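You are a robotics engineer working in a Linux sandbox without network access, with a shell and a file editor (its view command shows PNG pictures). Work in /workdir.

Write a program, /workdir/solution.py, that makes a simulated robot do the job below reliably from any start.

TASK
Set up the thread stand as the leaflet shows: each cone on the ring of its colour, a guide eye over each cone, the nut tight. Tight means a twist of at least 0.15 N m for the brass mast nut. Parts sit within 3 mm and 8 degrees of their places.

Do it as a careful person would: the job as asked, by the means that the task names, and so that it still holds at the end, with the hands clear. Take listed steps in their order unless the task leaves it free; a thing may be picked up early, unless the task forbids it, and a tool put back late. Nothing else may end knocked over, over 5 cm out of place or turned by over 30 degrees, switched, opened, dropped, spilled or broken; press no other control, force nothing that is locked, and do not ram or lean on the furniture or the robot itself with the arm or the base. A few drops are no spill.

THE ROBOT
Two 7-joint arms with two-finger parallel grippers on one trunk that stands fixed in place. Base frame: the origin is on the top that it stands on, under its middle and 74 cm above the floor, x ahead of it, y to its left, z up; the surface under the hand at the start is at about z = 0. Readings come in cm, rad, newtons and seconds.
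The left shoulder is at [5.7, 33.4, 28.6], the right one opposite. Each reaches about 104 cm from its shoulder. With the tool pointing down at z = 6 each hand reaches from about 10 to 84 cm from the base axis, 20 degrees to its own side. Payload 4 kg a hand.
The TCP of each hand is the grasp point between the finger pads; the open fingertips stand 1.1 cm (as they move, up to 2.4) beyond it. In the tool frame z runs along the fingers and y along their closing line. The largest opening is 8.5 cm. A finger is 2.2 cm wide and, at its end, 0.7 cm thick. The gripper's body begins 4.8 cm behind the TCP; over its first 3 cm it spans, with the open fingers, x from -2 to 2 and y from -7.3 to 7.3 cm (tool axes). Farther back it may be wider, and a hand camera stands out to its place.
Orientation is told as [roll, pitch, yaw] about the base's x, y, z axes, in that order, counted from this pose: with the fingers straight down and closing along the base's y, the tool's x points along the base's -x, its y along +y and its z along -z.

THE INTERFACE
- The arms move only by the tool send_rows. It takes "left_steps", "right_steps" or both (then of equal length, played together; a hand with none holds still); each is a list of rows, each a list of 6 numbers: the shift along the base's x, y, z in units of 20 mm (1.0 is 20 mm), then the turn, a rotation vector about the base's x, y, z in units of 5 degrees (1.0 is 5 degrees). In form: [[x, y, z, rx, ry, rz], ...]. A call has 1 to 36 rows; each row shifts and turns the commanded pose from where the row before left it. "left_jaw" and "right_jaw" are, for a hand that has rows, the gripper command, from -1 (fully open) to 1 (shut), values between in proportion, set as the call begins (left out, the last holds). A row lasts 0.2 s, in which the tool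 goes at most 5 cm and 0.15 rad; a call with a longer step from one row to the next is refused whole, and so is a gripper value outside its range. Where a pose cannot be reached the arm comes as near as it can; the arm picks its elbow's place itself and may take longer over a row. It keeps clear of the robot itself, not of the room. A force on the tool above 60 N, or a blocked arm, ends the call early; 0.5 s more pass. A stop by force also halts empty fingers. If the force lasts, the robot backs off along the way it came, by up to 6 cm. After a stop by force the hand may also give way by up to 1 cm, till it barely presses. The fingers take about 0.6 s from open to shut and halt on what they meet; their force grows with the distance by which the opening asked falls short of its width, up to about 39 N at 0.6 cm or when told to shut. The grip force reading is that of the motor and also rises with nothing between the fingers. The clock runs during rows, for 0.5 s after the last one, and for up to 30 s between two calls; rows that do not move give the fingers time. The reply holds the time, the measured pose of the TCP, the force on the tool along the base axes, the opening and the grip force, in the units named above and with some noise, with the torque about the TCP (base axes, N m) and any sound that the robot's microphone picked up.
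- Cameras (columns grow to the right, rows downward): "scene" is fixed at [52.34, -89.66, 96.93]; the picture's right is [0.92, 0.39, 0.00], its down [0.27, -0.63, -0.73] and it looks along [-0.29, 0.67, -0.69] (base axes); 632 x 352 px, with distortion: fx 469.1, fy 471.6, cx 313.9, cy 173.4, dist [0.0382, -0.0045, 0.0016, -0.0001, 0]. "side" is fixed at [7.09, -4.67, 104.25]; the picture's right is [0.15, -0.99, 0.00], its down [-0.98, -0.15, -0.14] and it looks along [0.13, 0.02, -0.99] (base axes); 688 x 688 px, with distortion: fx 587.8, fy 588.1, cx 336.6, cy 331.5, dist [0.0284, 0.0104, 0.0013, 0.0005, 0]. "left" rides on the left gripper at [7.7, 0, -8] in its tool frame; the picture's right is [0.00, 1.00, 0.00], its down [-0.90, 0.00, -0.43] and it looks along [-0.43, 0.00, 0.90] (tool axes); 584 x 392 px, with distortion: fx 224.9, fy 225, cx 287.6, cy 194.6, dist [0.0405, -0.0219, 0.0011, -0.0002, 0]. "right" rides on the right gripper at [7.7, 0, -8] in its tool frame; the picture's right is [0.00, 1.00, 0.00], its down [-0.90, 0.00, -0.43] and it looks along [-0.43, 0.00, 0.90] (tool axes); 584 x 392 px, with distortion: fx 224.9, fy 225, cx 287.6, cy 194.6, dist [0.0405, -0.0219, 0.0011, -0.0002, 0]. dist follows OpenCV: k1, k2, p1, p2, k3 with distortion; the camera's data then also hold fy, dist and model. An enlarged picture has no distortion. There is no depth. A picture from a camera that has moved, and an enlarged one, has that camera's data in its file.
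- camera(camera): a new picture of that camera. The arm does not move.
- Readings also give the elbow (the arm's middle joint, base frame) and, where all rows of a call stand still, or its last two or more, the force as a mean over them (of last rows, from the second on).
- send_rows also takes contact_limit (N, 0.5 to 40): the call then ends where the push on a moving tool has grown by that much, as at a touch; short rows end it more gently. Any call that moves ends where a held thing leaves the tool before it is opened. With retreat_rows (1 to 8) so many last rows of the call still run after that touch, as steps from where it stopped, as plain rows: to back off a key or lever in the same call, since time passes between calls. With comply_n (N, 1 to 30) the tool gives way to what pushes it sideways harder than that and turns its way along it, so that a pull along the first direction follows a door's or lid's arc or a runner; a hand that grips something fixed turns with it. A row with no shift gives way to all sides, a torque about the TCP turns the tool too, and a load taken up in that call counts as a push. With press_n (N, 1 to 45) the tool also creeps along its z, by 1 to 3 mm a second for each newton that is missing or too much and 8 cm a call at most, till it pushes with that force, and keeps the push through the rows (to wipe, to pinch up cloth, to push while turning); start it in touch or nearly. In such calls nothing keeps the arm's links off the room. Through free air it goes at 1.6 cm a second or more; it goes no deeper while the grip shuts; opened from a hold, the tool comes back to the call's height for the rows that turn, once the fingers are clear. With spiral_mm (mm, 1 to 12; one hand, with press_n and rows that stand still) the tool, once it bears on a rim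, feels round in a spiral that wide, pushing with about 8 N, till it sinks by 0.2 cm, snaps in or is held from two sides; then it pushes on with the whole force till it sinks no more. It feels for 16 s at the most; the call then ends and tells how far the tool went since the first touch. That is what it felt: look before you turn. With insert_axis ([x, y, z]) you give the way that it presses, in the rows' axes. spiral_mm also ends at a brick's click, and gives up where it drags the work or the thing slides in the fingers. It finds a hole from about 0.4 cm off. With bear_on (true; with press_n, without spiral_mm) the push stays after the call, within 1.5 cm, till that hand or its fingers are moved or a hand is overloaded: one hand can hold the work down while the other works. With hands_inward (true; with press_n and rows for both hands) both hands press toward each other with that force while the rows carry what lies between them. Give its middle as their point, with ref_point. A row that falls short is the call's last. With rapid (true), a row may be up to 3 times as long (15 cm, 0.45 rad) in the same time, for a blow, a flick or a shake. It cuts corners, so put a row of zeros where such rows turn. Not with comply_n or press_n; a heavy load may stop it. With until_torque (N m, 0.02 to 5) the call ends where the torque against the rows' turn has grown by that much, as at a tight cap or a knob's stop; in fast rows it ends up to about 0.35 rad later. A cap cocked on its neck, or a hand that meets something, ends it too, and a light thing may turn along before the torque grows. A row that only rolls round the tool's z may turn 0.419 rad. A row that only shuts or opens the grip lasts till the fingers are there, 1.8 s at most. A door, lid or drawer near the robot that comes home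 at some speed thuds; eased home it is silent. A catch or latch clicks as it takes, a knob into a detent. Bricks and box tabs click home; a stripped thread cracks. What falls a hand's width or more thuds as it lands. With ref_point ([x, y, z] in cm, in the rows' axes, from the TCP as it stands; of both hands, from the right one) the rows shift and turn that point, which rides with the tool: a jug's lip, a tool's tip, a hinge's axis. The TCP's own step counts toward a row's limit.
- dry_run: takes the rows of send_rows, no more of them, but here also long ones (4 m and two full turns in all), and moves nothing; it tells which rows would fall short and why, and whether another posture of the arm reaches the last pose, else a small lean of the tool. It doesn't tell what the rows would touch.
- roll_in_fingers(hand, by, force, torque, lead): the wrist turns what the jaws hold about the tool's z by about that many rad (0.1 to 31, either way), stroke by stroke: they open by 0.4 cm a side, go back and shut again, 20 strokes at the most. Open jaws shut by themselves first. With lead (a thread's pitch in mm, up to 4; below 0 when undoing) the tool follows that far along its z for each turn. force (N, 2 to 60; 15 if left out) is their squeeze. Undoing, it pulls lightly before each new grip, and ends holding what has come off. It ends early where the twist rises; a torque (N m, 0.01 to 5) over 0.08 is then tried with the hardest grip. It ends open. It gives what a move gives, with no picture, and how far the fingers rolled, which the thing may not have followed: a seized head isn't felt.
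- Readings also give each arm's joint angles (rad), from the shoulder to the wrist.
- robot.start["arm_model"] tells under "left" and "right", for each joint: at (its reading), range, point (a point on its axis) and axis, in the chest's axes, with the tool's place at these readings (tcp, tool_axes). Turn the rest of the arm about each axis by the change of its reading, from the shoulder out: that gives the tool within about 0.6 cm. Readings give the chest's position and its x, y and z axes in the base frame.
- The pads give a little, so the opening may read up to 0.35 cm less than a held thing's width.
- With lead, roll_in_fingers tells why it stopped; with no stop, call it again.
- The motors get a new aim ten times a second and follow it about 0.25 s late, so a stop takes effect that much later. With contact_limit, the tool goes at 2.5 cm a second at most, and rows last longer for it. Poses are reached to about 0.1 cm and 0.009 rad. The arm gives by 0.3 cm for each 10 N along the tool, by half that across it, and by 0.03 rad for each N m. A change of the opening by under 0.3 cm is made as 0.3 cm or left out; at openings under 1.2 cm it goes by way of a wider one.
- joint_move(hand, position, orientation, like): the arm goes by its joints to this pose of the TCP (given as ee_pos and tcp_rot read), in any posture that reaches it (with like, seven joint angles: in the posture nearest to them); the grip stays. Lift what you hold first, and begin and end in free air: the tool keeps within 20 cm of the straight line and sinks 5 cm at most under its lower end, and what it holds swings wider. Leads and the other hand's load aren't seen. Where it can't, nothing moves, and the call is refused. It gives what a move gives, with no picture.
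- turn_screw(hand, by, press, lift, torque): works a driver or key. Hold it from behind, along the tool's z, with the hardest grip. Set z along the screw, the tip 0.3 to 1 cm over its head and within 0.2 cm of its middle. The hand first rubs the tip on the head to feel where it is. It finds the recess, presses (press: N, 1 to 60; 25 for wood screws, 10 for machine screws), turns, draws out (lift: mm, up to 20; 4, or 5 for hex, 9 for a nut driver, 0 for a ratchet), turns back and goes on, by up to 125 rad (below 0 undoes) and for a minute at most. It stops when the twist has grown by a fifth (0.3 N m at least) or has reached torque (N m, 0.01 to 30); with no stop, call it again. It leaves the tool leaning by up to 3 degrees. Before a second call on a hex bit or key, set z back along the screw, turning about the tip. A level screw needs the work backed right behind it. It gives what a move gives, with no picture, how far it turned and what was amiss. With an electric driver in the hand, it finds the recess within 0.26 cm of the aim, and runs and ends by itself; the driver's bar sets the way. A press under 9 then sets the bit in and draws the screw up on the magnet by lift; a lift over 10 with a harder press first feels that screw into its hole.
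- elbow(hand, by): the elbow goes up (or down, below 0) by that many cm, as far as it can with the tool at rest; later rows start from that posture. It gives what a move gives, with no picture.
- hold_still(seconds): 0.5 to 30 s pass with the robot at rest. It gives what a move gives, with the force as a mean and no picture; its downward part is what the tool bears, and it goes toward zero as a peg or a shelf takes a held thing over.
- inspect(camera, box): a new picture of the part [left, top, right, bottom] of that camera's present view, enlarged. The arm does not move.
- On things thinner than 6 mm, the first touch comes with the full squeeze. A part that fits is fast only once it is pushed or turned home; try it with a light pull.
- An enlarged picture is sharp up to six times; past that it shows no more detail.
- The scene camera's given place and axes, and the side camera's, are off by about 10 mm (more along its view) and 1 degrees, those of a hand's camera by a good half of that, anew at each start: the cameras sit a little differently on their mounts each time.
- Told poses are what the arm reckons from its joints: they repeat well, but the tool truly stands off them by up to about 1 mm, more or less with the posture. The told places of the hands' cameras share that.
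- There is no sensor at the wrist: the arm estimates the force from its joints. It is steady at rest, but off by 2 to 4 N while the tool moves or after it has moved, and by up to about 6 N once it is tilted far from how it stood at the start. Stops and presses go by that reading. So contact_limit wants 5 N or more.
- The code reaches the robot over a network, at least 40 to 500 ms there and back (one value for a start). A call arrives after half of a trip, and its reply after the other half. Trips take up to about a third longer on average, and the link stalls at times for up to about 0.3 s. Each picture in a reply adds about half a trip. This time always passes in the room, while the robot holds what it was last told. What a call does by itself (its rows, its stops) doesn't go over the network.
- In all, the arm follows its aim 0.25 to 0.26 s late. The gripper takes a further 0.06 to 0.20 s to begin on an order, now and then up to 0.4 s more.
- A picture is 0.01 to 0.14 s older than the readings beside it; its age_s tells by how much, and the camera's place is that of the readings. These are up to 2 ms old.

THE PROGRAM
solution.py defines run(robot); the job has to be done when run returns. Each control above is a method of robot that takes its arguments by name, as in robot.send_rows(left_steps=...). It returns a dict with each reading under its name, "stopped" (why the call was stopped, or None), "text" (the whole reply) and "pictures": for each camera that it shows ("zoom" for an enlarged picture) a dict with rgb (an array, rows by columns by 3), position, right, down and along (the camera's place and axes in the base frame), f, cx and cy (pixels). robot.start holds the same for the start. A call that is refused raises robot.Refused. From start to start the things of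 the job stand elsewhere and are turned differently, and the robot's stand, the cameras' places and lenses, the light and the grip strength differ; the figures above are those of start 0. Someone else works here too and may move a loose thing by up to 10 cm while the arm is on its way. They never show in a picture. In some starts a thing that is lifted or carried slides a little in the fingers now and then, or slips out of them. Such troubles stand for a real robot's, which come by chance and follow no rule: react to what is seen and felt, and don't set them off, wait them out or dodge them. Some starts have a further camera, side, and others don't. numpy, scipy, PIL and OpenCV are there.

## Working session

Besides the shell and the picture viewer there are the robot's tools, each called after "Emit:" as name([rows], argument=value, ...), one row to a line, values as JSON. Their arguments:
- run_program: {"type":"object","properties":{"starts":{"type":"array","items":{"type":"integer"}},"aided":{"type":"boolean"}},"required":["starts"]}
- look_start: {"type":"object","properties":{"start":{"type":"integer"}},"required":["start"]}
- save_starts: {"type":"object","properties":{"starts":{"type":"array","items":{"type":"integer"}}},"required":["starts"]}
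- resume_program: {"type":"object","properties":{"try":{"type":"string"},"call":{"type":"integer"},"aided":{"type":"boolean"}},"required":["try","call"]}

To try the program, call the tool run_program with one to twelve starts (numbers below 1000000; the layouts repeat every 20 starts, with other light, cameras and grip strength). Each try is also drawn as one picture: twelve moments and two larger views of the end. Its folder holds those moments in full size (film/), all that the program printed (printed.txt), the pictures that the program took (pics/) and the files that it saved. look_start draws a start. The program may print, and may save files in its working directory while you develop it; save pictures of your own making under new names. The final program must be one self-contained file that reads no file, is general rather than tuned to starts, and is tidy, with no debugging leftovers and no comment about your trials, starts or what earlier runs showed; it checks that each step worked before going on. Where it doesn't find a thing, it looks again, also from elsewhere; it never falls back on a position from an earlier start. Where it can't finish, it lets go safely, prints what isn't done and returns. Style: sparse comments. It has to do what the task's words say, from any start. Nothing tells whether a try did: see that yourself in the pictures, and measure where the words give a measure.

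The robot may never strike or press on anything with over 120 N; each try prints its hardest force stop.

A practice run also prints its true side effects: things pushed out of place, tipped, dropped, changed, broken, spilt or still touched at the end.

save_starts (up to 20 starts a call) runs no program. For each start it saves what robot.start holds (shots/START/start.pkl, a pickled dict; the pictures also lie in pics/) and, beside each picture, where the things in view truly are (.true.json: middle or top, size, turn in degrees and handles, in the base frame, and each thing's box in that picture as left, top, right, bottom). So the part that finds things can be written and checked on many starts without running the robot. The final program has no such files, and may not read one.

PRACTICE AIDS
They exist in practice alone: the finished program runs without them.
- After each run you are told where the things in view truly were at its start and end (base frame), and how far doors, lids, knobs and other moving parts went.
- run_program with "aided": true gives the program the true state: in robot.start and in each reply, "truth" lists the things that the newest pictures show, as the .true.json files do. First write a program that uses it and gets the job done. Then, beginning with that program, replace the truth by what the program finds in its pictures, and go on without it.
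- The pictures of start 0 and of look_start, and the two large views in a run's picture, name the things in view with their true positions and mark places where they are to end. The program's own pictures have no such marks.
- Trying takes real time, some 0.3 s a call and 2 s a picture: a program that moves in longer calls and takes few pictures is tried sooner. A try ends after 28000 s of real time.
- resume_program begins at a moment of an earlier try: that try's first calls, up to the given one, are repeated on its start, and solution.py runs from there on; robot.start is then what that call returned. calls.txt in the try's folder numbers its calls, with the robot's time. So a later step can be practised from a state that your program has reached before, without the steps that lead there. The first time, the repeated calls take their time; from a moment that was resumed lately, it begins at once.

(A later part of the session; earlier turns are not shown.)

```bash
cd /workdir; ls; ls dev dev/src; wc -l dev/src/*; grep -E "^EXP|inserted|stuck|TROUBLE|DROP|hold washer" runs/015_start{0,7,5}/dbg.txt | cut -c1-260
```

```text
dev
pics
runs
shots
solution.py
start0
dev:
build.py
collect.py
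data.py
dims.py
exlib.py
holds.py
layouts.py
log.sh
m1.py
m2.py
m3.py
m4.py
mont.py
show.py
src
src_v1
t_find.py
t_fit.py
t_reach.py
vis0.py

dev/src:
a_head.py
b_view.py
c_parts.py
d_find.py
d_fit.py
e_room.py
f_arm.py
g_scene.py
h_job.py
i_job.py
y_dbg.py
z_exp.py
   63 dev/src/a_head.py
   54 dev/src/b_view.py
  102 dev/src/c_parts.py
  229 dev/src/d_find.py
  128 dev/src/d_fit.py
   60 dev/src/e_room.py
  232 dev/src/f_arm.py
  181 dev/src/g_scene.py
  259 dev/src/h_job.py
  268 dev/src/i_job.py
   84 dev/src/y_dbg.py
   33 dev/src/z_exp.py
 1693 total
runs/015_start0/dbg.txt:  hold washer [-0.08,-0.01,-0.] [0.69,3.09,0.] sq 4.94 match 0.94 #24 c78 true-err [-0.07, -0.06, 0.02]
runs/015_start0/dbg.txt:EXP 4.85 0.18 False (4.83, 2.9) (4.83, 2.8) (4.83, 2.7) False True sq 4.94
runs/015_start0/dbg.txt:  hold washer [-0.07,-0.03,-0.] [1.46,1.93,0.] sq 4.61 match 0.94 #28 c100 true-err [0.01, -0.06, -0.0]
runs/015_start0/dbg.txt:EXP 4.5 0.2 False (4.48, 7.1) (4.48, 7.6) (4.48, 7.1) False True sq 4.61
runs/015_start0/dbg.txt:  hold washer [-0.36,-0.05,-0.] [-0.68,6.22,-0.] sq 4.22 match 0.60 #32 c122 true-err [-0.1, 0.24, 1.14]
runs/015_start0/dbg.txt:  hold washer [-0.05,-0.03,-0.39] [-1.11,-4.13,-0.01] sq 4.41 match 0.97 #33 c122 true-err [-0.08, -0.07, 0.75]
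runs/015_start0/dbg.txt:EXP 4.2 0.25 False (4.35, 9.3) (4.35, 9.6) (4.19, 33.6) False True sq 4.41
runs/015_start0/dbg.txt:  hold washer [-0.07,-0.04,-0.] [-0.37,3.43,-0.] sq 4.92 match 0.92 #37 c144 true-err [-0.03, 0.01, -0.04]
runs/015_start0/dbg.txt:EXP 4.7 0.1 False (4.8, 3.8) (4.8, 3.8) (4.77, 3.5) False True sq 4.92
runs/015_start0/dbg.txt:  hold washer [-0.07,-0.08,-0.] [-0.95,2.9,-0.] sq 4.96 match 0.96 #41 c166 true-err [-0.04, -0.01, 0.03]
runs/015_start0/dbg.txt:EXP 4.85 0.18 False (4.8, 3.3) (4.8, 2.8) (4.8, 2.7) False True sq 4.96
runs/015_start0/dbg.txt:  hold washer [-0.06,-0.05,-0.] [-0.43,2.62,0.] sq 4.78 match 0.95 #45 c188 true-err [-0.05, -0.05, 0.07]
runs/015_start0/dbg.txt:EXP 4.5 0.2 False (4.64, 5.3) (4.64, 4.8) (4.64, 5.0) False True sq 4.78
runs/015_start0/dbg.txt:  hold washer [-0.16,-0.12,-0.] [0.1,0.29,0.] sq 4.76 match 0.11 #49 c210 true-err [-0.2, 0.18, 2.93]
runs/015_start0/dbg.txt:  hold washer [-1.19,-0.09,-0.74] [3.96,212.82,-0.53] sq 4.44 match 0.67 #50 c210 true-err [-0.17, 1.1, 2.18]
runs/015_start0/dbg.txt:EXP 4.2 0.25 True (4.64, 14.8) (4.61, 23.9) (4.24, 0.0) True True sq 4.44
runs/015_start0/dbg.txt:  hold washer [-0.03,-0.07,-0.01] [0.73,4.61,0.] sq 4.78 match 0.95 #54 c232 true-err [-0.02, 0.02, 0.06]
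runs/015_start0/dbg.txt:EXP 4.7 0.1 False (4.67, 5.4) (4.67, 5.3) (4.64, 4.3) False True sq 4.78
runs/015_start0/dbg.txt:  hold washer [-0.07,-0.05,-0.] [-0.11,4.53,-0.] sq 5.04 match 0.92 #58 c254 true-err [-0.03, 0.03, -0.0]
runs/015_start0/dbg.txt:EXP 4.85 0.18 False (4.93, 2.2) (4.93, 2.8) (4.93, 1.5) False True sq 5.04
runs/015_start0/dbg.txt:  hold washer [0.3,-0.15,0.] [0.15,-0.1,0.] sq 5.06 match 0.10 #62 c276 true-err [-0.28, -0.37, 3.46]
runs/015_start0/dbg.txt:  hold washer [-0.2,-0.18,0.82] [-0.02,-108.58,-0.] sq 4.73 match 0.17 #63 c276 true-err [-0.32, 0.18, 4.28]
runs/015_start0/dbg.txt:EXP 4.5 0.2 False (4.64, 5.0) (4.64, 4.8) (4.51, 0.0) True False sq 4.50
runs/015_start0/dbg.txt:  hold washer [-0.04,0.,-0.] [-2.01,1.61,-0.] sq 4.52 match 0.95 #67 c297 true-err [0.01, -0.03, -0.01]
runs/015_start0/dbg.txt:EXP 4.2 0.25 False (4.4, 8.8) (4.4, 8.7) (4.35, 8.8) False True sq 4.52
runs/015_start0/dbg.txt:  hold washer [-0.08,-0.05,-0.] [0.41,0.33,-0.] sq 4.95 match 0.95 #71 c319 true-err [-0.01, -0.04, -0.0]
runs/015_start0/dbg.txt:EXP 4.7 0.1 True (4.88, 3.4) (4.8, 2.8) (4.8, 3.2) False True sq 4.95
runs/015_start0/dbg.txt:  hold washer [-0.07,-0.04,-0.] [-0.03,0.7,-0.] sq 4.99 match 0.97 #75 c341 true-err [-0.05, -0.07, -0.01]
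runs/015_start0/dbg.txt:EXP 4.85 0.18 False (4.83, 3.0) (4.83, 2.7) (4.8, 2.6) False True sq 4.99
runs/015_start0/dbg.txt:  hold washer [-0.02,-0.04,-0.] [-0.94,2.46,-0.] sq 4.60 match 0.97 #79 c363 true-err [-0.09, 0.01, 0.07]
runs/015_start0/dbg.txt:EXP 4.5 0.2 False (4.48, 7.5) (4.48, 7.7) (4.48, 8.4) False True sq 4.60
runs/015_start0/dbg.txt:  hold washer [-0.05,-0.11,-0.] [0.48,2.85,0.] sq 4.50 match 0.95 #83 c385 true-err [-0.02, -0.04, 0.05]
runs/015_start0/dbg.txt:EXP 4.2 0.25 False (4.56, 1.8) (4.35, 8.8) (4.35, 9.0) False True sq 4.50
runs/015_start0/dbg.txt:  hold washer [-0.08,-0.04,-0.] [-0.12,0.29,-0.] sq 5.15 match 0.11 #87 c407 true-err [-0.28, 0.13, 3.31]
runs/015_start0/dbg.txt:  hold washer [-1.35,0.04,-0.89] [0.24,263.43,-0.04] sq 4.31 match 0.55 #88 c407 true-err [-0.18, 1.29, 2.41]
runs/015_start0/dbg.txt:EXP 4.7 0.1 True (4.83, 3.8) (4.88, 3.6) (4.72, 0.0) True False sq 4.70
runs/015_start0/dbg.txt:  hold washer [-0.03,-0.03,-0.] [-0.12,2.82,-0.] sq 5.05 match 0.95 #92 c428 true-err [-0.07, -0.04, 0.01]
runs/015_start0/dbg.txt:EXP 4.85 0.18 False (4.93, 2.5) (4.93, 1.6) (4.93, 1.9) False True sq 5.05
runs/015_start0/dbg.txt:  hold washer [-0.04,-0.08,-0.] [-0.4,0.49,-0.] sq 4.80 match 0.94 #96 c450 true-err [-0.01, -0.11, 0.01]
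runs/015_start0/dbg.txt:EXP 4.5 0.2 False (4.64, 5.4) (4.64, 5.2) (4.64, 4.6) False True sq 4.80
runs/015_start0/dbg.txt:  hold washer [-0.23,-0.05,-0.] [0.11,1.84,-0.] sq 4.49 match 0.93 #100 c472 true-err [-0.08, 0.02, -0.02]
runs/015_start0/dbg.txt:EXP 4.2 0.25 False (4.35, 15.8) (4.35, 9.3) (4.35, 9.3) False True sq 4.49
runs/015_start0/dbg.txt:  hold washer [-0.08,-0.08,-0.] [-0.14,3.08,-0.] sq 4.67 match 1.00 #104 c494 true-err [-0.04, -0.05, 0.08]
runs/015_start0/dbg.txt:EXP 4.7 0.1 False (4.64, 6.5) (4.67, 6.5) (4.64, 6.1) False True sq 4.67
runs/015_start0/dbg.txt:EXP insert 4.5
runs/015_start0/dbg.txt:TROUBLE the washer is not where it was
runs/015_start0/dbg.txt:  hold washer [0.26,0.08,-0.] [0.,0.04,-0.] sq 5.27 match 0.09 #109 c522 true-err [0.18, -0.27, 2.19]
runs/015_start0/dbg.txt:  hold washer [-0.86,-0.06,-0.96] [3.68,83.15,-0.2] sq 4.87 match 0.78 #110 c522 true-err [-0.15, 0.77, 1.23]
runs/015_start0/dbg.txt:  hold washer [-0.45,0.21,-0.] [-0.07,0.11,0.] sq 4.92 match 0.11 #112 c527 true-err [23.01, -9.86, 13.54]
runs/015_start0/dbg.txt:  hold washer [-0.75,-0.25,-0.72] [-0.38,107.44,0.07] sq 3.87 match 0.36 #113 c527 true-err [22.97, -9.29, 12.81]
runs/015_start0/dbg.txt:TROUBLE the washer does not sit right in the fingers
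runs/015_start0/dbg.txt:  hold washer [0.06,0.22,0.] [0.15,-0.03,-0.] sq 5.48 match 0.09 #114 c530 true-err [0.2, -0.28, 13.53]
runs/015_start0/dbg.txt:  hold washer [0.78,-0.24,0.96] [1.18,207.04,-0.03] sq 4.61 match 0.15 #115 c530 true-err [-0.65, -0.73, 14.48]
runs/015_start0/dbg.txt:TROUBLE the washer is not where it was
runs/015_start0/dbg.txt:  hold washer [-0.38,-0.,-0.] [-0.06,0.,-0.] sq 4.26 match 0.05 #120 c559 true-err [0.04, 0.23, 2.28]
runs/015_start0/dbg.txt:  hold washer [-0.75,-0.02,-1.09] [2.42,90.31,-0.13] sq 4.92 match 0.76 #121 c559 true-err [0.15, 0.53, 1.19]
runs/015_start0/dbg.txt:  hold washer [-0.,0.18,-0.] [0.25,0.56,0.] sq 4.47 match 0.17 #123 c564 true-err [19.98, -4.37, 13.57]
runs/015_start0/dbg.txt:  hold washer [0.22,-0.24,-0.69] [-1.45,62.42,0.07] sq 4.03 match 0.35 #124 c564 true-err [19.53, -4.1, 12.88]
runs/015_start0/dbg.txt:TROUBLE the washer does not sit right in the fingers
runs/015_start0/dbg.txt:  hold washer [-0.32,-0.21,0.] [0.23,-0.68,-0.] sq 4.47 match 0.05 #125 c567 true-err [-0.17, 0.28, 13.48]
runs/015_start0/dbg.txt:  hold washer [-1.09,0.1,-0.91] [0.,183.99,0.06] sq 5.76 match 0.05 #126 c567 true-err [0.41, 0.79, 12.56]
runs/015_start0/dbg.txt:  hold washer [-0.35,-0.18,-0.] [0.04,0.02,0.] sq 5.11 match 0.07 #129 c582 true-err [-0.17, 0.08, 3.5]
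runs/015_start0/dbg.txt:  hold washer [-1.38,-0.1,-0.95] [2.43,296.05,-0.41] sq 4.36 match 0.55 #130 c582 true-err [0.26, 0.87, 2.53]
runs/015_start0/dbg.txt:DROP washer [24.76,34.66,5.91] 3.54 times; it has an f, cx and cy of its own
runs/015_start0/dbg.txt:TROUBLE the washer slipped out of the fingers
runs/015_start0/dbg.txt:  hold washer [-0.01,-0.07,-0.] [0.57,0.86,0.] sq 4.73 match 1.00 #137 c610 true-err [-0.01, 0.01, 0.02]
runs/015_start0/dbg.txt:  hold washer [-0.01,0.01,-0.] [1.12,1.23,0.] sq 4.71 match 0.99 #139 c615 true-err [-0.16, -0.05, -0.01]
runs/015_start0/dbg.txt:  hold washer [0.05,0.02,0.] [-0.69,-3.44,-0.] sq 4.76 match 0.99 #141 c619 true-err [-0.11, -0.05, -0.05]
runs/015_start0/dbg.txt:  inserted: short -0.06 F [-3.1,-3.4,7.9]
runs/015_start0/dbg.txt:EXP insert 4.2
runs/015_start0/dbg.txt:  hold washer [-0.01,0.02,0.] [3.14,-2.64,-0.] sq 4.48 match 0.92 #145 c634 true-err [-0.12, -0.12, -0.04]
runs/015_start0/dbg.txt:  hold washer [-0.07,-0.11,-0.] [1.24,-0.48,-0.] sq 4.48 match 0.97 #147 c639 true-err [-0.0, -0.08, 0.02]
runs/015_start0/dbg.txt:  hold washer [-0.03,0.04,-0.] [1.6,2.11,0.] sq 4.45 match 1.00 #149 c643 true-err [-0.09, -0.05, 0.05]
runs/015_start0/dbg.txt:  inserted: short -0.06 F [0.,0.9,1.3]
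runs/015_start0/dbg.txt:EXP insert 4.7
runs/015_start0/dbg.txt:  hold washer [0.03,0.09,0.] [7.87,-4.11,-0.] sq 4.87 match 0.96 #153 c658 true-err [-0.04, 0.07, 0.06]
runs/015_start0/dbg.txt:  hold washer [0.08,-0.09,0.] [2.64,-5.4,-0.] sq 4.89 match 0.97 #155 c663 true-err [-0.02, -0.08, -0.07]
runs/015_start0/dbg.txt:  hold washer [0.03,0.03,-0.] [1.38,-0.48,-0.] sq 4.88 match 0.96 #157 c667 true-err [-0.02, -0.14, -0.01]
runs/015_start0/dbg.txt:  inserted: short -0.10 F [-1.2,0.4,1.8]
runs/015_start7/dbg.txt:  hold washer [-0.03,0.01,-0.01] [-0.11,4.45,0.] sq 4.97 match 0.99 #21 c64 true-err [0.01, -0.01, -0.01]
runs/015_start7/dbg.txt:EXP 4.85 0.18 False (4.98, 2.8) (5.02, 3.1) (4.98, 2.8) False True sq 4.97
runs/015_start7/dbg.txt:  hold washer [-0.04,-0.,-0.] [-0.27,1.71,-0.] sq 4.78 match 1.00 #25 c86 true-err [-0.03, -0.03, -0.05]
runs/015_start7/dbg.txt:EXP 4.5 0.2 False (4.79, 5.2) (4.79, 4.9) (4.75, 4.4) False True sq 4.78
runs/015_start7/dbg.txt:  hold washer [-0.07,-0.,-0.] [-0.08,-0.05,0.] sq 4.60 match 0.99 #29 c108 true-err [-0.03, -0.02, -0.1]
runs/015_start7/dbg.txt:EXP 4.2 0.25 False (4.6, 7.5) (4.6, 7.9) (4.56, 7.2) False True sq 4.60
runs/015_start7/dbg.txt:  hold washer [-0.07,0.07,-0.01] [-0.28,5.48,-0.] sq 4.89 match 1.00 #33 c130 true-err [-0.01, -0.02, 0.0]
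runs/015_start7/dbg.txt:EXP 4.7 0.1 False (4.9, 3.0) (4.9, 3.3) (4.9, 3.0) False True sq 4.89
runs/015_start7/dbg.txt:  hold washer [-0.04,0.02,-0.01] [-0.39,5.77,-0.] sq 5.00 match 0.99 #37 c152 true-err [-0.04, -0.01, 0.04]
runs/015_start7/dbg.txt:EXP 4.85 0.18 False (5.05, 2.1) (5.05, 2.5) (5.02, 2.5) False True sq 5.00
runs/015_start7/dbg.txt:  hold washer [0.02,0.04,-0.] [0.51,2.62,0.] sq 4.76 match 0.99 #41 c174 true-err [-0.03, -0.04, 0.03]
runs/015_start7/dbg.txt:EXP 4.5 0.2 False (4.75, 5.6) (4.75, 5.3) (4.75, 4.7) False True sq 4.76
runs/015_start7/dbg.txt:  hold washer [-0.13,0.,-0.01] [-0.58,5.58,-0.] sq 4.52 match 0.86 #45 c196 true-err [-0.01, 0.11, 0.02]
runs/015_start7/dbg.txt:  hold washer [-0.01,0.,-0.13] [-0.87,-0.45,0.02] sq 4.60 match 1.00 #46 c196 true-err [-0.04, 0.01, -0.1]
runs/015_start7/dbg.txt:EXP 4.2 0.25 False (4.6, 7.8) (4.6, 7.8) (4.56, 7.1) False True sq 4.60
runs/015_start7/dbg.txt:  hold washer [-0.06,0.01,-0.01] [-0.02,4.82,0.] sq 4.89 match 0.99 #50 c218 true-err [-0.05, 0.08, 0.01]
runs/015_start7/dbg.txt:EXP 4.7 0.1 False (4.9, 3.5) (4.9, 2.9) (4.9, 2.5) False True sq 4.89
runs/015_start7/dbg.txt:  hold washer [0.04,0.03,-0.] [-0.7,2.59,-0.] sq 5.02 match 0.99 #54 c240 true-err [-0.09, 0.01, -0.06]
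runs/015_start7/dbg.txt:EXP 4.85 0.18 False (5.02, 2.1) (5.02, 2.5) (5.02, 2.1) False True sq 5.02
runs/015_start7/dbg.txt:  hold washer [-0.02,0.03,-0.01] [1.97,3.27,0.] sq 4.75 match 0.99 #58 c262 true-err [-0.06, 0.02, -0.01]
runs/015_start7/dbg.txt:EXP 4.5 0.2 False (4.75, 5.3) (4.75, 5.1) (4.75, 5.1) False True sq 4.75
runs/015_start7/dbg.txt:  hold washer [-0.05,0.03,-0.] [-0.14,2.6,-0.] sq 4.59 match 0.99 #62 c284 true-err [-0.0, -0.06, -0.02]
runs/015_start7/dbg.txt:EXP 4.2 0.25 False (4.6, 7.4) (4.6, 7.8) (4.56, 7.0) False True sq 4.59
runs/015_start7/dbg.txt:  hold washer [-0.01,0.01,-0.01] [-0.09,3.77,0.] sq 4.91 match 1.00 #66 c306 true-err [-0.04, -0.01, -0.05]
runs/015_start7/dbg.txt:EXP 4.7 0.1 False (4.9, 2.7) (4.9, 3.3) (4.9, 3.1) False True sq 4.91
runs/015_start7/dbg.txt:  hold washer [-0.07,-0.,-0.01] [0.55,5.13,0.] sq 5.01 match 1.00 #70 c328 true-err [-0.07, 0.01, 0.03]
runs/015_start7/dbg.txt:EXP 4.85 0.18 False (5.02, 2.3) (5.02, 1.9) (5.02, 1.7) False True sq 5.01
runs/015_start7/dbg.txt:  hold washer [0.01,0.03,-0.01] [0.5,3.2,0.] sq 4.76 match 0.99 #74 c350 true-err [-0.01, 0.01, -0.02]
runs/015_start7/dbg.txt:EXP 4.5 0.2 False (4.75, 4.8) (4.75, 4.9) (4.71, 4.6) False True sq 4.76
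runs/015_start7/dbg.txt:  hold washer [-0.06,0.02,-0.] [-5.18,3.48,-0.] sq 4.57 match 0.86 #78 c372 true-err [0.01, -0.01, -0.01]
runs/015_start7/dbg.txt:  hold washer [0.03,0.02,-0.11] [-6.31,-3.01,0.] sq 4.63 match 0.95 #79 c372 true-err [-0.01, -0.1, -0.12]
runs/015_start7/dbg.txt:EXP 4.2 0.25 False (4.56, 7.3) (4.56, 7.6) (4.56, 7.1) False True sq 4.63
runs/015_start7/dbg.txt:  hold washer [0.15,0.01,-0.] [-4.18,-1.39,0.] sq 4.96 match 1.00 #83 c394 true-err [-0.02, -0.02, -0.01]
runs/015_start7/dbg.txt:EXP 4.7 0.1 False (4.86, 3.4) (4.86, 3.2) (4.86, 3.4) False True sq 4.96
runs/015_start7/dbg.txt:  hold washer [-0.07,-0.02,-0.01] [-2.25,4.55,-0.] sq 5.02 match 0.99 #87 c416 true-err [-0.07, -0.02, -0.01]
runs/015_start7/dbg.txt:EXP 4.85 0.18 False (5.02, 2.2) (5.02, 2.2) (5.02, 2.3) False True sq 5.02
runs/015_start7/dbg.txt:  hold washer [0.02,0.08,-0.] [-3.26,1.67,-0.] sq 4.80 match 0.99 #91 c438 true-err [-0.06, -0.07, 0.01]
runs/015_start7/dbg.txt:EXP 4.5 0.2 False (4.71, 4.1) (4.71, 5.3) (4.67, 4.4) False True sq 4.80
runs/015_start7/dbg.txt:  hold washer [-0.12,0.04,-0.01] [-1.6,4.,-0.] sq 4.59 match 0.97 #95 c460 true-err [0.04, 0.05, 0.02]
runs/015_start7/dbg.txt:EXP 4.2 0.25 False (4.52, 7.0) (4.52, 6.7) (4.52, 6.3) False True sq 4.59
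runs/015_start7/dbg.txt:  hold washer [0.,0.04,-0.] [-0.52,0.59,-0.] sq 4.95 match 0.94 #99 c482 true-err [-0.05, -0.04, 0.04]
runs/015_start7/dbg.txt:EXP 4.7 0.1 False (4.83, 3.4) (4.83, 3.8) (4.83, 2.6) False True sq 4.95
runs/015_start7/dbg.txt:EXP insert 4.5
runs/015_start7/dbg.txt:TROUBLE the washer is not where it was
runs/015_start7/dbg.txt:  hold washer [-0.,0.01,-0.] [0.43,1.3,0.] sq 4.84 match 0.94 #104 c509 true-err [-0.0, 0.0, -0.0]
runs/015_start7/dbg.txt:  hold washer [0.01,-0.13,-0.01] [0.92,3.75,0.] sq 4.80 match 0.95 #106 c514 true-err [-0.09, 0.08, 0.03]
runs/015_start7/dbg.txt:  hold washer [0.02,0.07,-0.] [-1.19,-1.35,-0.] sq 4.84 match 0.91 #108 c518 true-err [-0.12, -0.0, 0.01]
runs/015_start7/dbg.txt:  inserted: short 0.01 F [-0.1,-1.,-0.8]
runs/015_start7/dbg.txt:EXP insert 4.2
runs/015_start7/dbg.txt:  hold washer [-0.06,-0.03,-0.01] [1.11,4.05,0.] sq 4.56 match 0.81 #112 c533 true-err [-0.01, -0.01, 0.02]
runs/015_start7/dbg.txt:  hold washer [0.05,-0.03,-0.13] [1.68,-3.92,-0.] sq 4.65 match 0.88 #113 c533 true-err [-0.1, -0.05, -0.1]
runs/015_start7/dbg.txt:  hold washer [-0.05,0.09,-0.01] [0.58,4.37,0.] sq 4.56 match 0.97 #115 c538 true-err [0.03, 0.11, 0.08]
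runs/015_start7/dbg.txt:  hold washer [0.03,-0.,-0.] [2.63,-1.41,-0.] sq 4.61 match 0.92 #117 c542 true-err [-0.0, 0.03, 0.03]
runs/015_start7/dbg.txt:  inserted: short 0.08 F [0.5,-2.1,0.3]
runs/015_start7/dbg.txt:EXP insert 4.7
runs/015_start7/dbg.txt:  hold washer [-0.05,-0.06,-0.] [-1.63,0.38,-0.] sq 4.99 match 0.92 #125 c571 true-err [0.07, 0.09, 0.01]
runs/015_start7/dbg.txt:  hold washer [0.1,0.01,-0.] [0.72,4.23,-0.] sq 4.98 match 0.91 #127 c576 true-err [0.11, 0.06, 0.01]
runs/015_start7/dbg.txt:  hold washer [-0.04,-0.,0.01] [-0.83,-7.95,0.] sq 5.05 match 0.91 #129 c580 true-err [0.12, 0.13, -0.04]
runs/015_start7/dbg.txt:  inserted: short -0.12 F [0.1,1.1,6.]
runs/015_start5/dbg.txt:  hold washer [0.02,0.03,-0.] [-1.07,2.38,-0.] sq 5.04 match 0.99 #25 c121 true-err [0.07, -0.05, 0.02]
runs/015_start5/dbg.txt:EXP 4.85 0.18 False (4.98, 2.4) (4.98, 2.8) (4.98, 2.2) False True sq 5.04
runs/015_start5/dbg.txt:  hold washer [-0.01,-0.01,-0.] [-1.28,2.36,-0.] sq 4.78 match 0.96 #29 c143 true-err [0.03, -0.0, 0.03]
runs/015_start5/dbg.txt:EXP 4.5 0.2 False (4.67, 5.1) (4.67, 4.8) (4.67, 4.6) False True sq 4.78
runs/015_start5/dbg.txt:  hold washer [-0.01,0.06,-0.] [-1.16,0.84,-0.] sq 4.62 match 0.92 #33 c165 true-err [0.04, -0.07, -0.03]
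runs/015_start5/dbg.txt:EXP 4.2 0.25 False (4.48, 7.6) (4.48, 8.0) (4.48, 7.3) False True sq 4.62
runs/015_start5/dbg.txt:  hold washer [0.04,0.,-0.] [0.41,0.05,-0.] sq 4.97 match 0.95 #37 c187 true-err [-0.02, 0.05, 0.02]
runs/015_start5/dbg.txt:EXP 4.7 0.1 True (4.6, 0.1) (4.79, 2.7) (4.79, 2.9) False True sq 4.97
runs/015_start5/dbg.txt:  hold washer [0.03,0.03,-0.] [-0.24,-0.2,-0.] sq 5.03 match 0.92 #41 c209 true-err [0.04, 0.0, 0.01]
runs/015_start5/dbg.txt:EXP 4.85 0.18 False (4.86, 2.4) (4.86, 2.4) (4.86, 2.7) False True sq 5.03
runs/015_start5/dbg.txt:  hold washer [-0.03,-0.02,-0.] [-0.78,0.71,-0.] sq 4.81 match 0.94 #45 c231 true-err [-0.0, -0.02, 0.04]
runs/015_start5/dbg.txt:EXP 4.5 0.2 False (4.67, 5.0) (4.67, 5.1) (4.67, 4.8) False True sq 4.81
runs/015_start5/dbg.txt:  hold washer [-0.04,-0.03,-0.] [-0.37,2.95,-0.] sq 4.57 match 0.92 #49 c253 true-err [0.04, 0.06, 0.05]
runs/015_start5/dbg.txt:EXP 4.2 0.25 False (4.48, 7.7) (4.45, 7.8) (4.45, 7.2) False True sq 4.57
runs/015_start5/dbg.txt:  hold washer [-0.03,-0.01,-0.] [-0.01,1.13,-0.] sq 4.91 match 0.92 #53 c275 true-err [-0.02, 0.0, 0.02]
runs/015_start5/dbg.txt:EXP 4.7 0.1 False (4.79, 3.4) (4.79, 3.5) (4.75, 2.7) False True sq 4.91
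runs/015_start5/dbg.txt:  hold washer [0.03,0.01,-0.] [0.19,-0.46,0.] sq 5.13 match 0.94 #57 c297 true-err [-0.04, -0.01, 0.05]
runs/015_start5/dbg.txt:EXP 4.85 0.18 False (4.98, 1.9) (4.98, 2.2) (4.98, 1.6) False True sq 5.13
runs/015_start5/dbg.txt:  hold washer [-0.05,0.01,-0.] [-0.18,-0.82,0.] sq 4.81 match 0.92 #61 c319 true-err [-0.03, 0.02, -0.06]
runs/015_start5/dbg.txt:EXP 4.5 0.2 False (4.67, 4.7) (4.67, 5.4) (4.64, 4.5) False True sq 4.81
runs/015_start5/dbg.txt:  hold washer [0.02,0.05,-0.] [0.27,1.45,0.] sq 4.60 match 0.92 #65 c341 true-err [-0.03, -0.05, -0.04]
runs/015_start5/dbg.txt:EXP 4.2 0.25 False (4.48, 8.0) (4.48, 7.9) (4.45, 7.5) False True sq 4.60
runs/015_start5/dbg.txt:  hold washer [-0.01,-0.,-0.] [-0.06,0.22,0.] sq 4.94 match 0.92 #69 c363 true-err [-0.01, 0.0, -0.02]
runs/015_start5/dbg.txt:EXP 4.7 0.1 False (4.79, 4.0) (4.79, 3.2) (4.79, 2.8) False True sq 4.94
runs/015_start5/dbg.txt:  hold washer [0.02,0.,-0.] [-0.01,2.94,0.] sq 5.02 match 0.92 #73 c385 true-err [0.05, -0.0, -0.0]
runs/015_start5/dbg.txt:EXP 4.85 0.18 False (4.86, 2.4) (4.86, 2.6) (4.86, 2.0) False True sq 5.02
runs/015_start5/dbg.txt:  hold washer [0.01,-0.05,-0.] [0.29,1.29,0.] sq 4.73 match 1.00 #77 c407 true-err [0.02, -0.02, -0.01]
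runs/015_start5/dbg.txt:EXP 4.5 0.2 False (4.71, 5.6) (4.71, 5.8) (4.67, 5.2) False True sq 4.73
runs/015_start5/dbg.txt:  hold washer [-0.08,0.01,-0.] [0.3,2.86,0.] sq 4.56 match 1.00 #81 c429 true-err [0.04, 0.03, 0.06]
runs/015_start5/dbg.txt:EXP 4.2 0.25 False (4.56, 7.8) (4.56, 7.5) (4.52, 7.8) False True sq 4.56
runs/015_start5/dbg.txt:  hold washer [0.04,0.06,-0.] [0.92,3.38,0.] sq 4.88 match 1.00 #85 c451 true-err [0.04, 0.0, 0.03]
runs/015_start5/dbg.txt:EXP 4.7 0.1 False (4.83, 4.0) (4.83, 3.9) (4.83, 3.7) False True sq 4.88
runs/015_start5/dbg.txt:  hold washer [0.02,-0.01,-0.] [2.76,3.52,0.] sq 5.00 match 1.00 #89 c473 true-err [0.04, -0.03, -0.02]
runs/015_start5/dbg.txt:EXP 4.85 0.18 False (4.98, 3.5) (4.98, 3.1) (4.98, 2.4) False True sq 5.00
runs/015_start5/dbg.txt:  hold washer [0.02,0.04,0.] [5.62,-1.56,-0.] sq 4.74 match 1.00 #93 c495 true-err [-0.03, -0.01, -0.04]
runs/015_start5/dbg.txt:EXP 4.5 0.2 False (4.67, 6.0) (4.67, 5.6) (4.67, 5.5) False True sq 4.74
runs/015_start5/dbg.txt:  hold washer [0.11,0.05,-0.] [4.08,-0.7,-0.] sq 4.58 match 0.96 #97 c517 true-err [-0.05, -0.02, -0.0]
runs/015_start5/dbg.txt:EXP 4.2 0.25 False (4.52, 8.8) (4.52, 8.2) (4.48, 7.9) False True sq 4.58
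runs/015_start5/dbg.txt:  hold washer [0.07,-0.06,-0.] [0.24,1.01,0.] sq 4.94 match 0.94 #101 c539 true-err [-0.04, 0.03, 0.02]
runs/015_start5/dbg.txt:EXP 4.7 0.1 True (4.98, 4.5) (4.79, 3.4) (4.79, 3.2) False True sq 4.94
runs/015_start5/dbg.txt:EXP insert 4.5
runs/015_start5/dbg.txt:TROUBLE the washer is not where it was
runs/015_start5/dbg.txt:  hold washer [-0.03,-0.,-0.] [0.41,-0.14,-0.] sq 4.82 match 0.92 #106 c565 true-err [-0.02, 0.0, -0.02]
runs/015_start5/dbg.txt:  hold washer [0.01,-0.05,-0.] [0.7,0.86,0.] sq 4.81 match 0.94 #108 c570 true-err [-0.01, 0.06, -0.05]
runs/015_start5/dbg.txt:  hold washer [0.01,0.05,-0.] [-0.21,1.58,0.] sq 4.81 match 0.88 #110 c574 true-err [0.02, -0.01, -0.02]
runs/015_start5/dbg.txt:  inserted: short -0.03 F [1.,-0.7,0.9]
runs/015_start5/dbg.txt:EXP insert 4.2
runs/015_start5/dbg.txt:  hold washer [0.03,0.01,-0.] [-1.06,-2.01,0.] sq 4.59 match 0.92 #114 c589 true-err [-0.07, 0.05, -0.02]
runs/015_start5/dbg.txt:  hold washer [0.02,0.05,-0.] [-0.02,-0.64,0.] sq 4.61 match 0.92 #116 c594 true-err [0.0, 0.14, 0.04]
runs/015_start5/dbg.txt:  hold washer [0.02,0.01,0.] [-0.08,-2.54,0.] sq 4.61 match 0.92 #118 c598 true-err [-0.06, 0.14, -0.0]
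runs/015_start5/dbg.txt:  inserted: short -0.02 F [0.1,-0.9,0.]
runs/015_start5/dbg.txt:EXP insert 4.7
runs/015_start5/dbg.txt:  hold washer [-0.,-0.05,0.] [-0.38,-3.18,0.] sq 4.92 match 1.00 #122 c615 true-err [-0.05, 0.02, 0.01]
runs/015_start5/dbg.txt:  hold washer [-0.05,-0.04,-0.] [1.69,1.58,-0.] sq 4.89 match 0.94 #124 c620 true-err [-0.07, 0.11, 0.01]
runs/015_start5/dbg.txt:  hold washer [0.03,0.03,0.] [-0.69,-3.84,-0.] sq 4.93 match 0.97 #126 c624 true-err [-0.08, 0.05, -0.08]
runs/015_start5/dbg.txt:  inserted: short 3.65 F [0.2,0.,-0.2]
runs/015_start5/dbg.txt:  peek stuck #127 c627 [('washer', [22.6, 8.8, 5.5], -8.0)]
runs/015_start5/dbg.txt:  hold washer [-0.04,0.01,0.] [1.24,-1.77,-0.] sq 4.83 match 0.44 #129 c631 true-err [-0.03, 0.06, -0.08]
runs/015_start5/dbg.txt:  hold washer [0.07,-0.,0.06] [-5.01,-115.1,-0.34] sq 4.86 match 1.00 #130 c631 true-err [-0.08, 0.05, -0.02]
runs/015_start5/dbg.txt:  inserted: short 0.04 F [0.4,-0.4,-0.6]
```

```bash
cd /workdir/dev/src; cat a_head.py b_view.py c_parts.py e_room.py
```

```text
"""Set up the thread stand: washers, holders, cones, mast, guide and nut, in the leaflet's order.

Lengths are in cm, angles in rad. A hand's pose is (x, y, z, yaw, lean), lean being a turn about the closing line.
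"""
from collections import Counter
from dataclasses import dataclass
from itertools import product

import cv2
import numpy as np
from scipy.optimize import least_squares
from scipy.spatial.transform import Rotation

HANDS = {"left": 1, "right": -1}
UP = np.array([0.0, 0.0, 1.0])
FINGERS_DOWN = np.diag([-1.0, 1.0, -1.0])
HAND_CAMERA = np.array([7.7, 0.0, -8.0])
THIRD = 2 * np.pi / 3
SIXTH = np.pi / 3

RING_COLOURS = ("blue", "red", "yellow")
DISC_TOP, DISC_RADIUS = 1.4, 9.4
RING_RADII = (2.2, 3.485)
PIN_CIRCLE, PIN_TOP = 5.4, 5.4
SOCKET_TOP, SOCKET_FLOOR, SOCKET_FLATS = 4.0, 1.4, 1.226
MAST_LENGTH, MAST_SHOULDER, MAST_FLATS, MAST_FOOT_IN_BLOCK = 18.65, 16.0, 1.2, 0.8
LEAFLET_WIDTH, LEAFLET_RUN, LEAFLET_HEIGHT, LEAFLET_DEPTH = 42.0, 14.2, 26.5, 19.3


class Trouble(Exception):
    """A step did not work."""


def heading(angle):
    return np.stack([np.cos(angle), np.sin(angle), np.zeros_like(angle, dtype=float)], -1)


def wrap(angle, period=2 * np.pi):
    return (angle + period / 2) % period - period / 2


def apart(a, b):
    return float(np.hypot(a[0] - b[0], a[1] - b[1]))


def turn_matrix(vector):
    return Rotation.from_rotvec(vector).as_matrix()


def turn_between(start, end):
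    return Rotation.from_matrix(end @ start.T).as_rotvec()


def tool_axes(pose):
    pose = np.asarray(pose, float)
    return Rotation.from_euler("yz", pose[..., [4, 3]]).as_matrix() @ FINGERS_DOWN


def finger_reach(opening):
    """How far the fingertips stand beyond the TCP."""
    return np.sqrt(5.68**2 - (opening / 2 - 0.55) ** 2) - 3.22


# Pictures


class View:
    """A picture and its camera; `mount` corrects the told place and axes in the camera's own frame."""

    def __init__(self, picture, mount=None):
        self.rgb = cv2.GaussianBlur(np.asarray(picture["rgb"], np.float32), (0, 0), 0.7)
        self.size = np.array(self.rgb.shape[1::-1])
        self.focal = np.array([picture["f"], picture.get("fy", picture["f"])])
        self.middle = np.array([picture["cx"], picture["cy"]])
        self.lens = np.array(picture.get("dist", np.zeros(5)), float)
        self.told_place = np.array(picture["position"], float)
        axes = np.column_stack([picture["right"], picture["down"], picture["along"]])
        self.told_axes = Rotation.from_matrix(axes).as_matrix()
        self.remount(np.zeros(6) if mount is None else mount)

    def remount(self, mount):
        self.place = self.told_place + self.told_axes @ mount[:3]
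        self.axes = self.told_axes @ turn_matrix(mount[3:])
        return self

    def project(self, points):
        local = (np.asarray(points, float) - self.place) @ self.axes
        flat = local[..., :2] / np.maximum(local[..., 2:], 1e-3)
        if self.lens.any():
            k1, k2, p1, p2 = self.lens[:4]
            a, b = flat[..., 0], flat[..., 1]
            r2 = np.minimum(a * a + b * b, 3.0)
            gain = 1 + k1 * r2 + k2 * r2 * r2
            flat = np.stack([a * gain + 2 * p1 * a * b + p2 * (r2 + 2 * a * a),
                             b * gain + p1 * (r2 + 2 * b * b) + 2 * p2 * a * b], -1)
        return flat * self.focal + self.middle

    def on_level(self, pixels, z):
        flat = (np.asarray(pixels, float) - self.middle) / self.focal
        rays = np.concatenate([flat, np.ones(flat.shape[:-1] + (1,))], -1) @ self.axes.T
        return self.place + rays * (self.place[2] - z) / np.maximum(-rays[..., 2:], 0.05)

    def inside(self, pixels, border=1):
        return ((pixels >= border) & (pixels <= self.size - 1 - border)).all(-1)

    def sample(self, pixels, image=None):
        """Image values at the pixels; NaN outside the picture."""
        image = self.rgb if image is None else image
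        flat = np.clip(pixels, -9, 9999).astype(np.float32).reshape(-1, 2)
        padded = np.resize(flat, (len(flat) // 512 + 1, 512, 2))
        values = cv2.remap(image, padded, None, cv2.INTER_LINEAR, borderValue=(np.nan,) * 4)
        return values.reshape((-1,) + image.shape[2:])[:len(flat)].reshape(pixels.shape[:-1] + image.shape[2:])

    def pixels_per_cm(self, point):
        return self.focal[0] / max((point - self.place) @ self.axes[:, 2], 1.0)


# The parts
#
# An outline has a row for each edge point: place, tangent, outward normal, facing and shade. Facing 1 shows only
# from the side that it faces, -1 only from behind. Shade 1 is lighter inside, -1 darker. 0 is either.


def circle(centre, radius, count=16):
    return np.asarray(centre, float) + radius * heading(np.arange(count) * 2 * np.pi / count)


def rim(radius, z, facing=0, shade=0, centre=(0, 0, 0), count=40):
    normals = circle([0, 0, 0], 1, count)
    return np.c_[centre + radius * normals + z * UP, np.cross(UP, normals), normals, [[facing, shade]] * count]


def ridge(start, end, normal, facing=0, shade=0, count=6):
    along = np.subtract(end, start) / np.linalg.norm(np.subtract(end, start))
    return np.c_[np.linspace(start, end, count + 2)[1:-1], [[*along, *normal, facing, shade]] * count]


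def polygon(sides, flats, z, facing=0, shade=0, count=6):
    corners = circle(z * UP, flats / 2 / np.cos(np.pi / sides), sides)
    return np.vstack([ridge(corners[k - 1], corners[k], heading((2 * k - 1) * np.pi / sides), facing, shade, count)
                      for k in range(sides)])


PINS = circle([0, 0, 0], PIN_CIRCLE, 3)
OUTLINES = {
    "washer": [rim(2.695, 0.71, -1, -1, count=60), rim(2.7, 0.1, 1, -1, count=60), rim(0.473, 0.81, count=20)],
    "holder": [rim(0.441, 3.4, 0, -1), rim(1.355, 3.4), rim(1.856, 0.02, 1)],
    "cone": [rim(1.038, 10, 0, -1), rim(1.258, 10, -1, 1), rim(1.318, 8.9, 1), rim(2.1, 8.69, 1), rim(2.828, 0.88, 1)],
    "guide": [rim(1.3, 1.515, -1, -1), polygon(6, 0.95, 1.6, count=3),
              *(rim(0.46, 0.53, 0, 1, pin, 20) for pin in PINS), *(rim(0.227, 0.59, 0, -1, pin, 12) for pin in PINS)],
    "nut": [rim(0.322, 1.45, 0, -1, count=30), rim(1.2, 1.45, count=50)],
    "block": [polygon(4, 6.45, 0.75, -1, count=12), polygon(4, 6.45, 0.05, 1, count=12), rim(1.9, 3.55, 1, count=30)],
    "mast": [polygon(6, MAST_FLATS, MAST_SHOULDER), rim(0.2, MAST_LENGTH, count=16)],
    "base": [*(rim(radius, DISC_TOP, 0, shade, pin, 48) for pin in PINS for radius, shade in zip(RING_RADII, (1, -1))),
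             rim(9.405, 1.1, -1, 1, count=90), polygon(6, SOCKET_FLATS, SOCKET_TOP, 0, -1, 4)],
    "held mast": [rim(0.2, MAST_LENGTH, 1, 1, count=24), rim(0.2, MAST_LENGTH, -1, count=24), polygon(6, MAST_FLATS, 0.2, 1, count=10),
                  *(ridge([-0.346, 0.6 * side, 0.3], [-0.346, 0.6 * side, 12], [-0.5, 0.866 * side, 0], count=20)
                    for side in (-1, 1))],
}
OUTLINES = {name: np.vstack(rows) for name, rows in OUTLINES.items()}


@dataclass
class Kind:
    """`posts` are the (radius, top) that fill it, `period` its turn symmetry (0 if round); it is gripped with the
    fingertips at height `tips`, where it is `width` wide, by asking for an opening `squeeze` less than that."""
    posts: list
    period: float = 0.0
    tips: float = 0.0
    width: float = 0.0
    squeeze: float = 1.0

    @property
    def height(self):
        return self.posts[-1][1]

    @property
    def radius(self):
        return self.posts[0][0]

    @property
    def narrowest(self):
        """A smaller opening means empty fingers; that of soft felt tells nothing."""
        return self.width - 0.8 if self.height > 1 else 0.0


KINDS = {
    "washer": Kind([(2.7, 0.8)], 0, 0.18, 5.4, 0.55),
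    "holder": Kind([(1.85, 1.7), (1.6, 3.4)], 0, 1.2, 3.55),
    "cone": Kind([(2.85, 4.5), (2.5, 9), (1.3, 10)], 0, 6.0, 4.8),
    "mast": Kind([(0.75, MAST_LENGTH)], SIXTH, 13.6, MAST_FLATS),
    "guide": Kind([(6.2, 0.6), (1.3, 1.6)], THIRD, 0.7, 2.6),
    "nut": Kind([(1.3, 1.45)], 0, 0.35, 2.6),
    "block": Kind([(4.6, 0.8), (1.9, 3.6)], np.pi / 2),
    "base": Kind([(DISC_RADIUS, DISC_TOP), (1.45, SOCKET_TOP)], THIRD),
}


@dataclass(eq=False)
class Thing:
    """A thing standing upright with the middle of its foot at `place`."""
    kind: str
    place: np.ndarray
    yaw: float = 0.0
    colour: str = ""
    score: float = 0.0

    @property
    def axes(self):
        return turn_matrix(self.yaw * UP)

    def posts(self):
        x, y, z = self.place
        posts = [(x, y, radius, z if z > PIN_TOP else 0, z + top) for radius, top in KINDS[self.kind].posts]
        if self.kind == "base":
            posts += [(*pin[:2], 0.4, 0, PIN_TOP) for pin in self.place + PINS @ self.axes.T]
        return posts


# Clearances

ROBOT_POSTS = [(0, 0, 5.6, 0, 7), (3, 0, 3.8, 7, 17), (-2, 0, 4.2, 7, 17), (-7, 0, 4.5, 7, 17), (0, 0, 2.6, 0, 120),
               (6, 33, 5.0, 0, 20), (6, 33, 7.0, 21, 35), (6, -33, 5.0, 0, 20), (6, -33, 7.0, 21, 35)]


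def hand_balls(opening):
    """Balls (x, y, z, radius) in the tool frame that fill the hand and wrist."""
    half, tip = opening / 2, finger_reach(opening)
    balls = [(0, 0, -7, 2.2), (0, 0, -11.5, 4.2), (0, 0, -16, 4.2), (0, 0, -21, 4.5), (0, 0, -26, 4.8),
             (0, 0, -31, 6), (5.5, 0, -15, 2.4)]
    for side in (-1, 1):
        balls += [(0, 2.5 * side, -7, 2.2), (-4.2, side, -9.6, 1.6), (-4.2, side, -11, 1.6),
                  (6.8, 1.1 * side, -9.8, 1.9), (9.0, 1.1 * side, -8.8, 1.9), (5.5, 2.8 * side, -15, 2.4),
                  (0, (half + 0.75) * side, tip - 3.1, 1.2)]
        for x in (-1, 1):
            balls += [(0.75 * x, (half + 0.35) * side, tip - 0.35, 0.38), (0.4 * x, (half + 0.7) * side, tip - 1.6, 0.8),
                      (0.6 * x, (half + 1.85) * side, tip - 5.1, 1.3), (0.7 * x, 5.3 * side, -7, 1.5)]
    return np.array(balls)


@dataclass
class Obstacles:
    """Upright posts (x, y, radius, foot, top), balls (x, y, z, radius) and leaflets (x, y, yaw) backed by a wall."""
    posts: list
    balls: list
    leaflets: list

    def wall_gap(self, points):
        gaps = [LEAFLET_DEPTH - (points - [x, y, 0]) @ heading(yaw) for x, y, yaw in self.leaflets[:1]]
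        return gaps[0] if gaps else np.full(points.shape[:-1], 99.0)

    def gap(self, points):
        x, y, z = np.moveaxis(points, -1, 0)
        gap = self.wall_gap(points) - 1.5
        for px, py, radius, foot, top in self.posts:
            out, over = np.hypot(x - px, y - py) - radius, np.maximum(z - top, foot - z if foot else -99)
            gap = np.minimum(gap, np.where((out > 0) & (over > 0), np.hypot(out, over), np.maximum(out, over)))
        for ball in self.balls:
            gap = np.minimum(gap, np.linalg.norm(points - ball[:3], axis=-1) - ball[3])
        for px, py, yaw in self.leaflets:
            offset = points - [px, py, 0]
            depth, across = offset @ heading(yaw), np.abs(offset @ heading(yaw + np.pi / 2))
            face = (z * LEAFLET_RUN - depth * LEAFLET_HEIGHT) / np.hypot(LEAFLET_RUN, LEAFLET_HEIGHT)
            gap = np.minimum(gap, np.maximum.reduce([face, across - LEAFLET_WIDTH / 2, z - LEAFLET_HEIGHT]) - 1.0)
        return gap

    def clearance(self, poses, opening, load=()):
        """For each pose, the least gap of the hand and its load (balls about the TCP, upright) to anything."""
        poses, balls = np.atleast_2d(poses), hand_balls(opening)
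        points = poses[:, None, :3] + np.einsum("nij,kj->nki", tool_axes(poses), balls[:, :3])
        gaps = self.gap(points) - balls[:, 3]
        bulky = balls[:, 3] > 1.4
        gaps[:, bulky] = np.minimum(gaps[:, bulky], points[:, bulky, 2] - balls[bulky, 3])
        if len(load):
            load = np.array(load)
            gaps = np.hstack([gaps, self.gap(poses[:, None, :3] + load[:, :3]) - load[:, 3]])
        return gaps.min(1)
```

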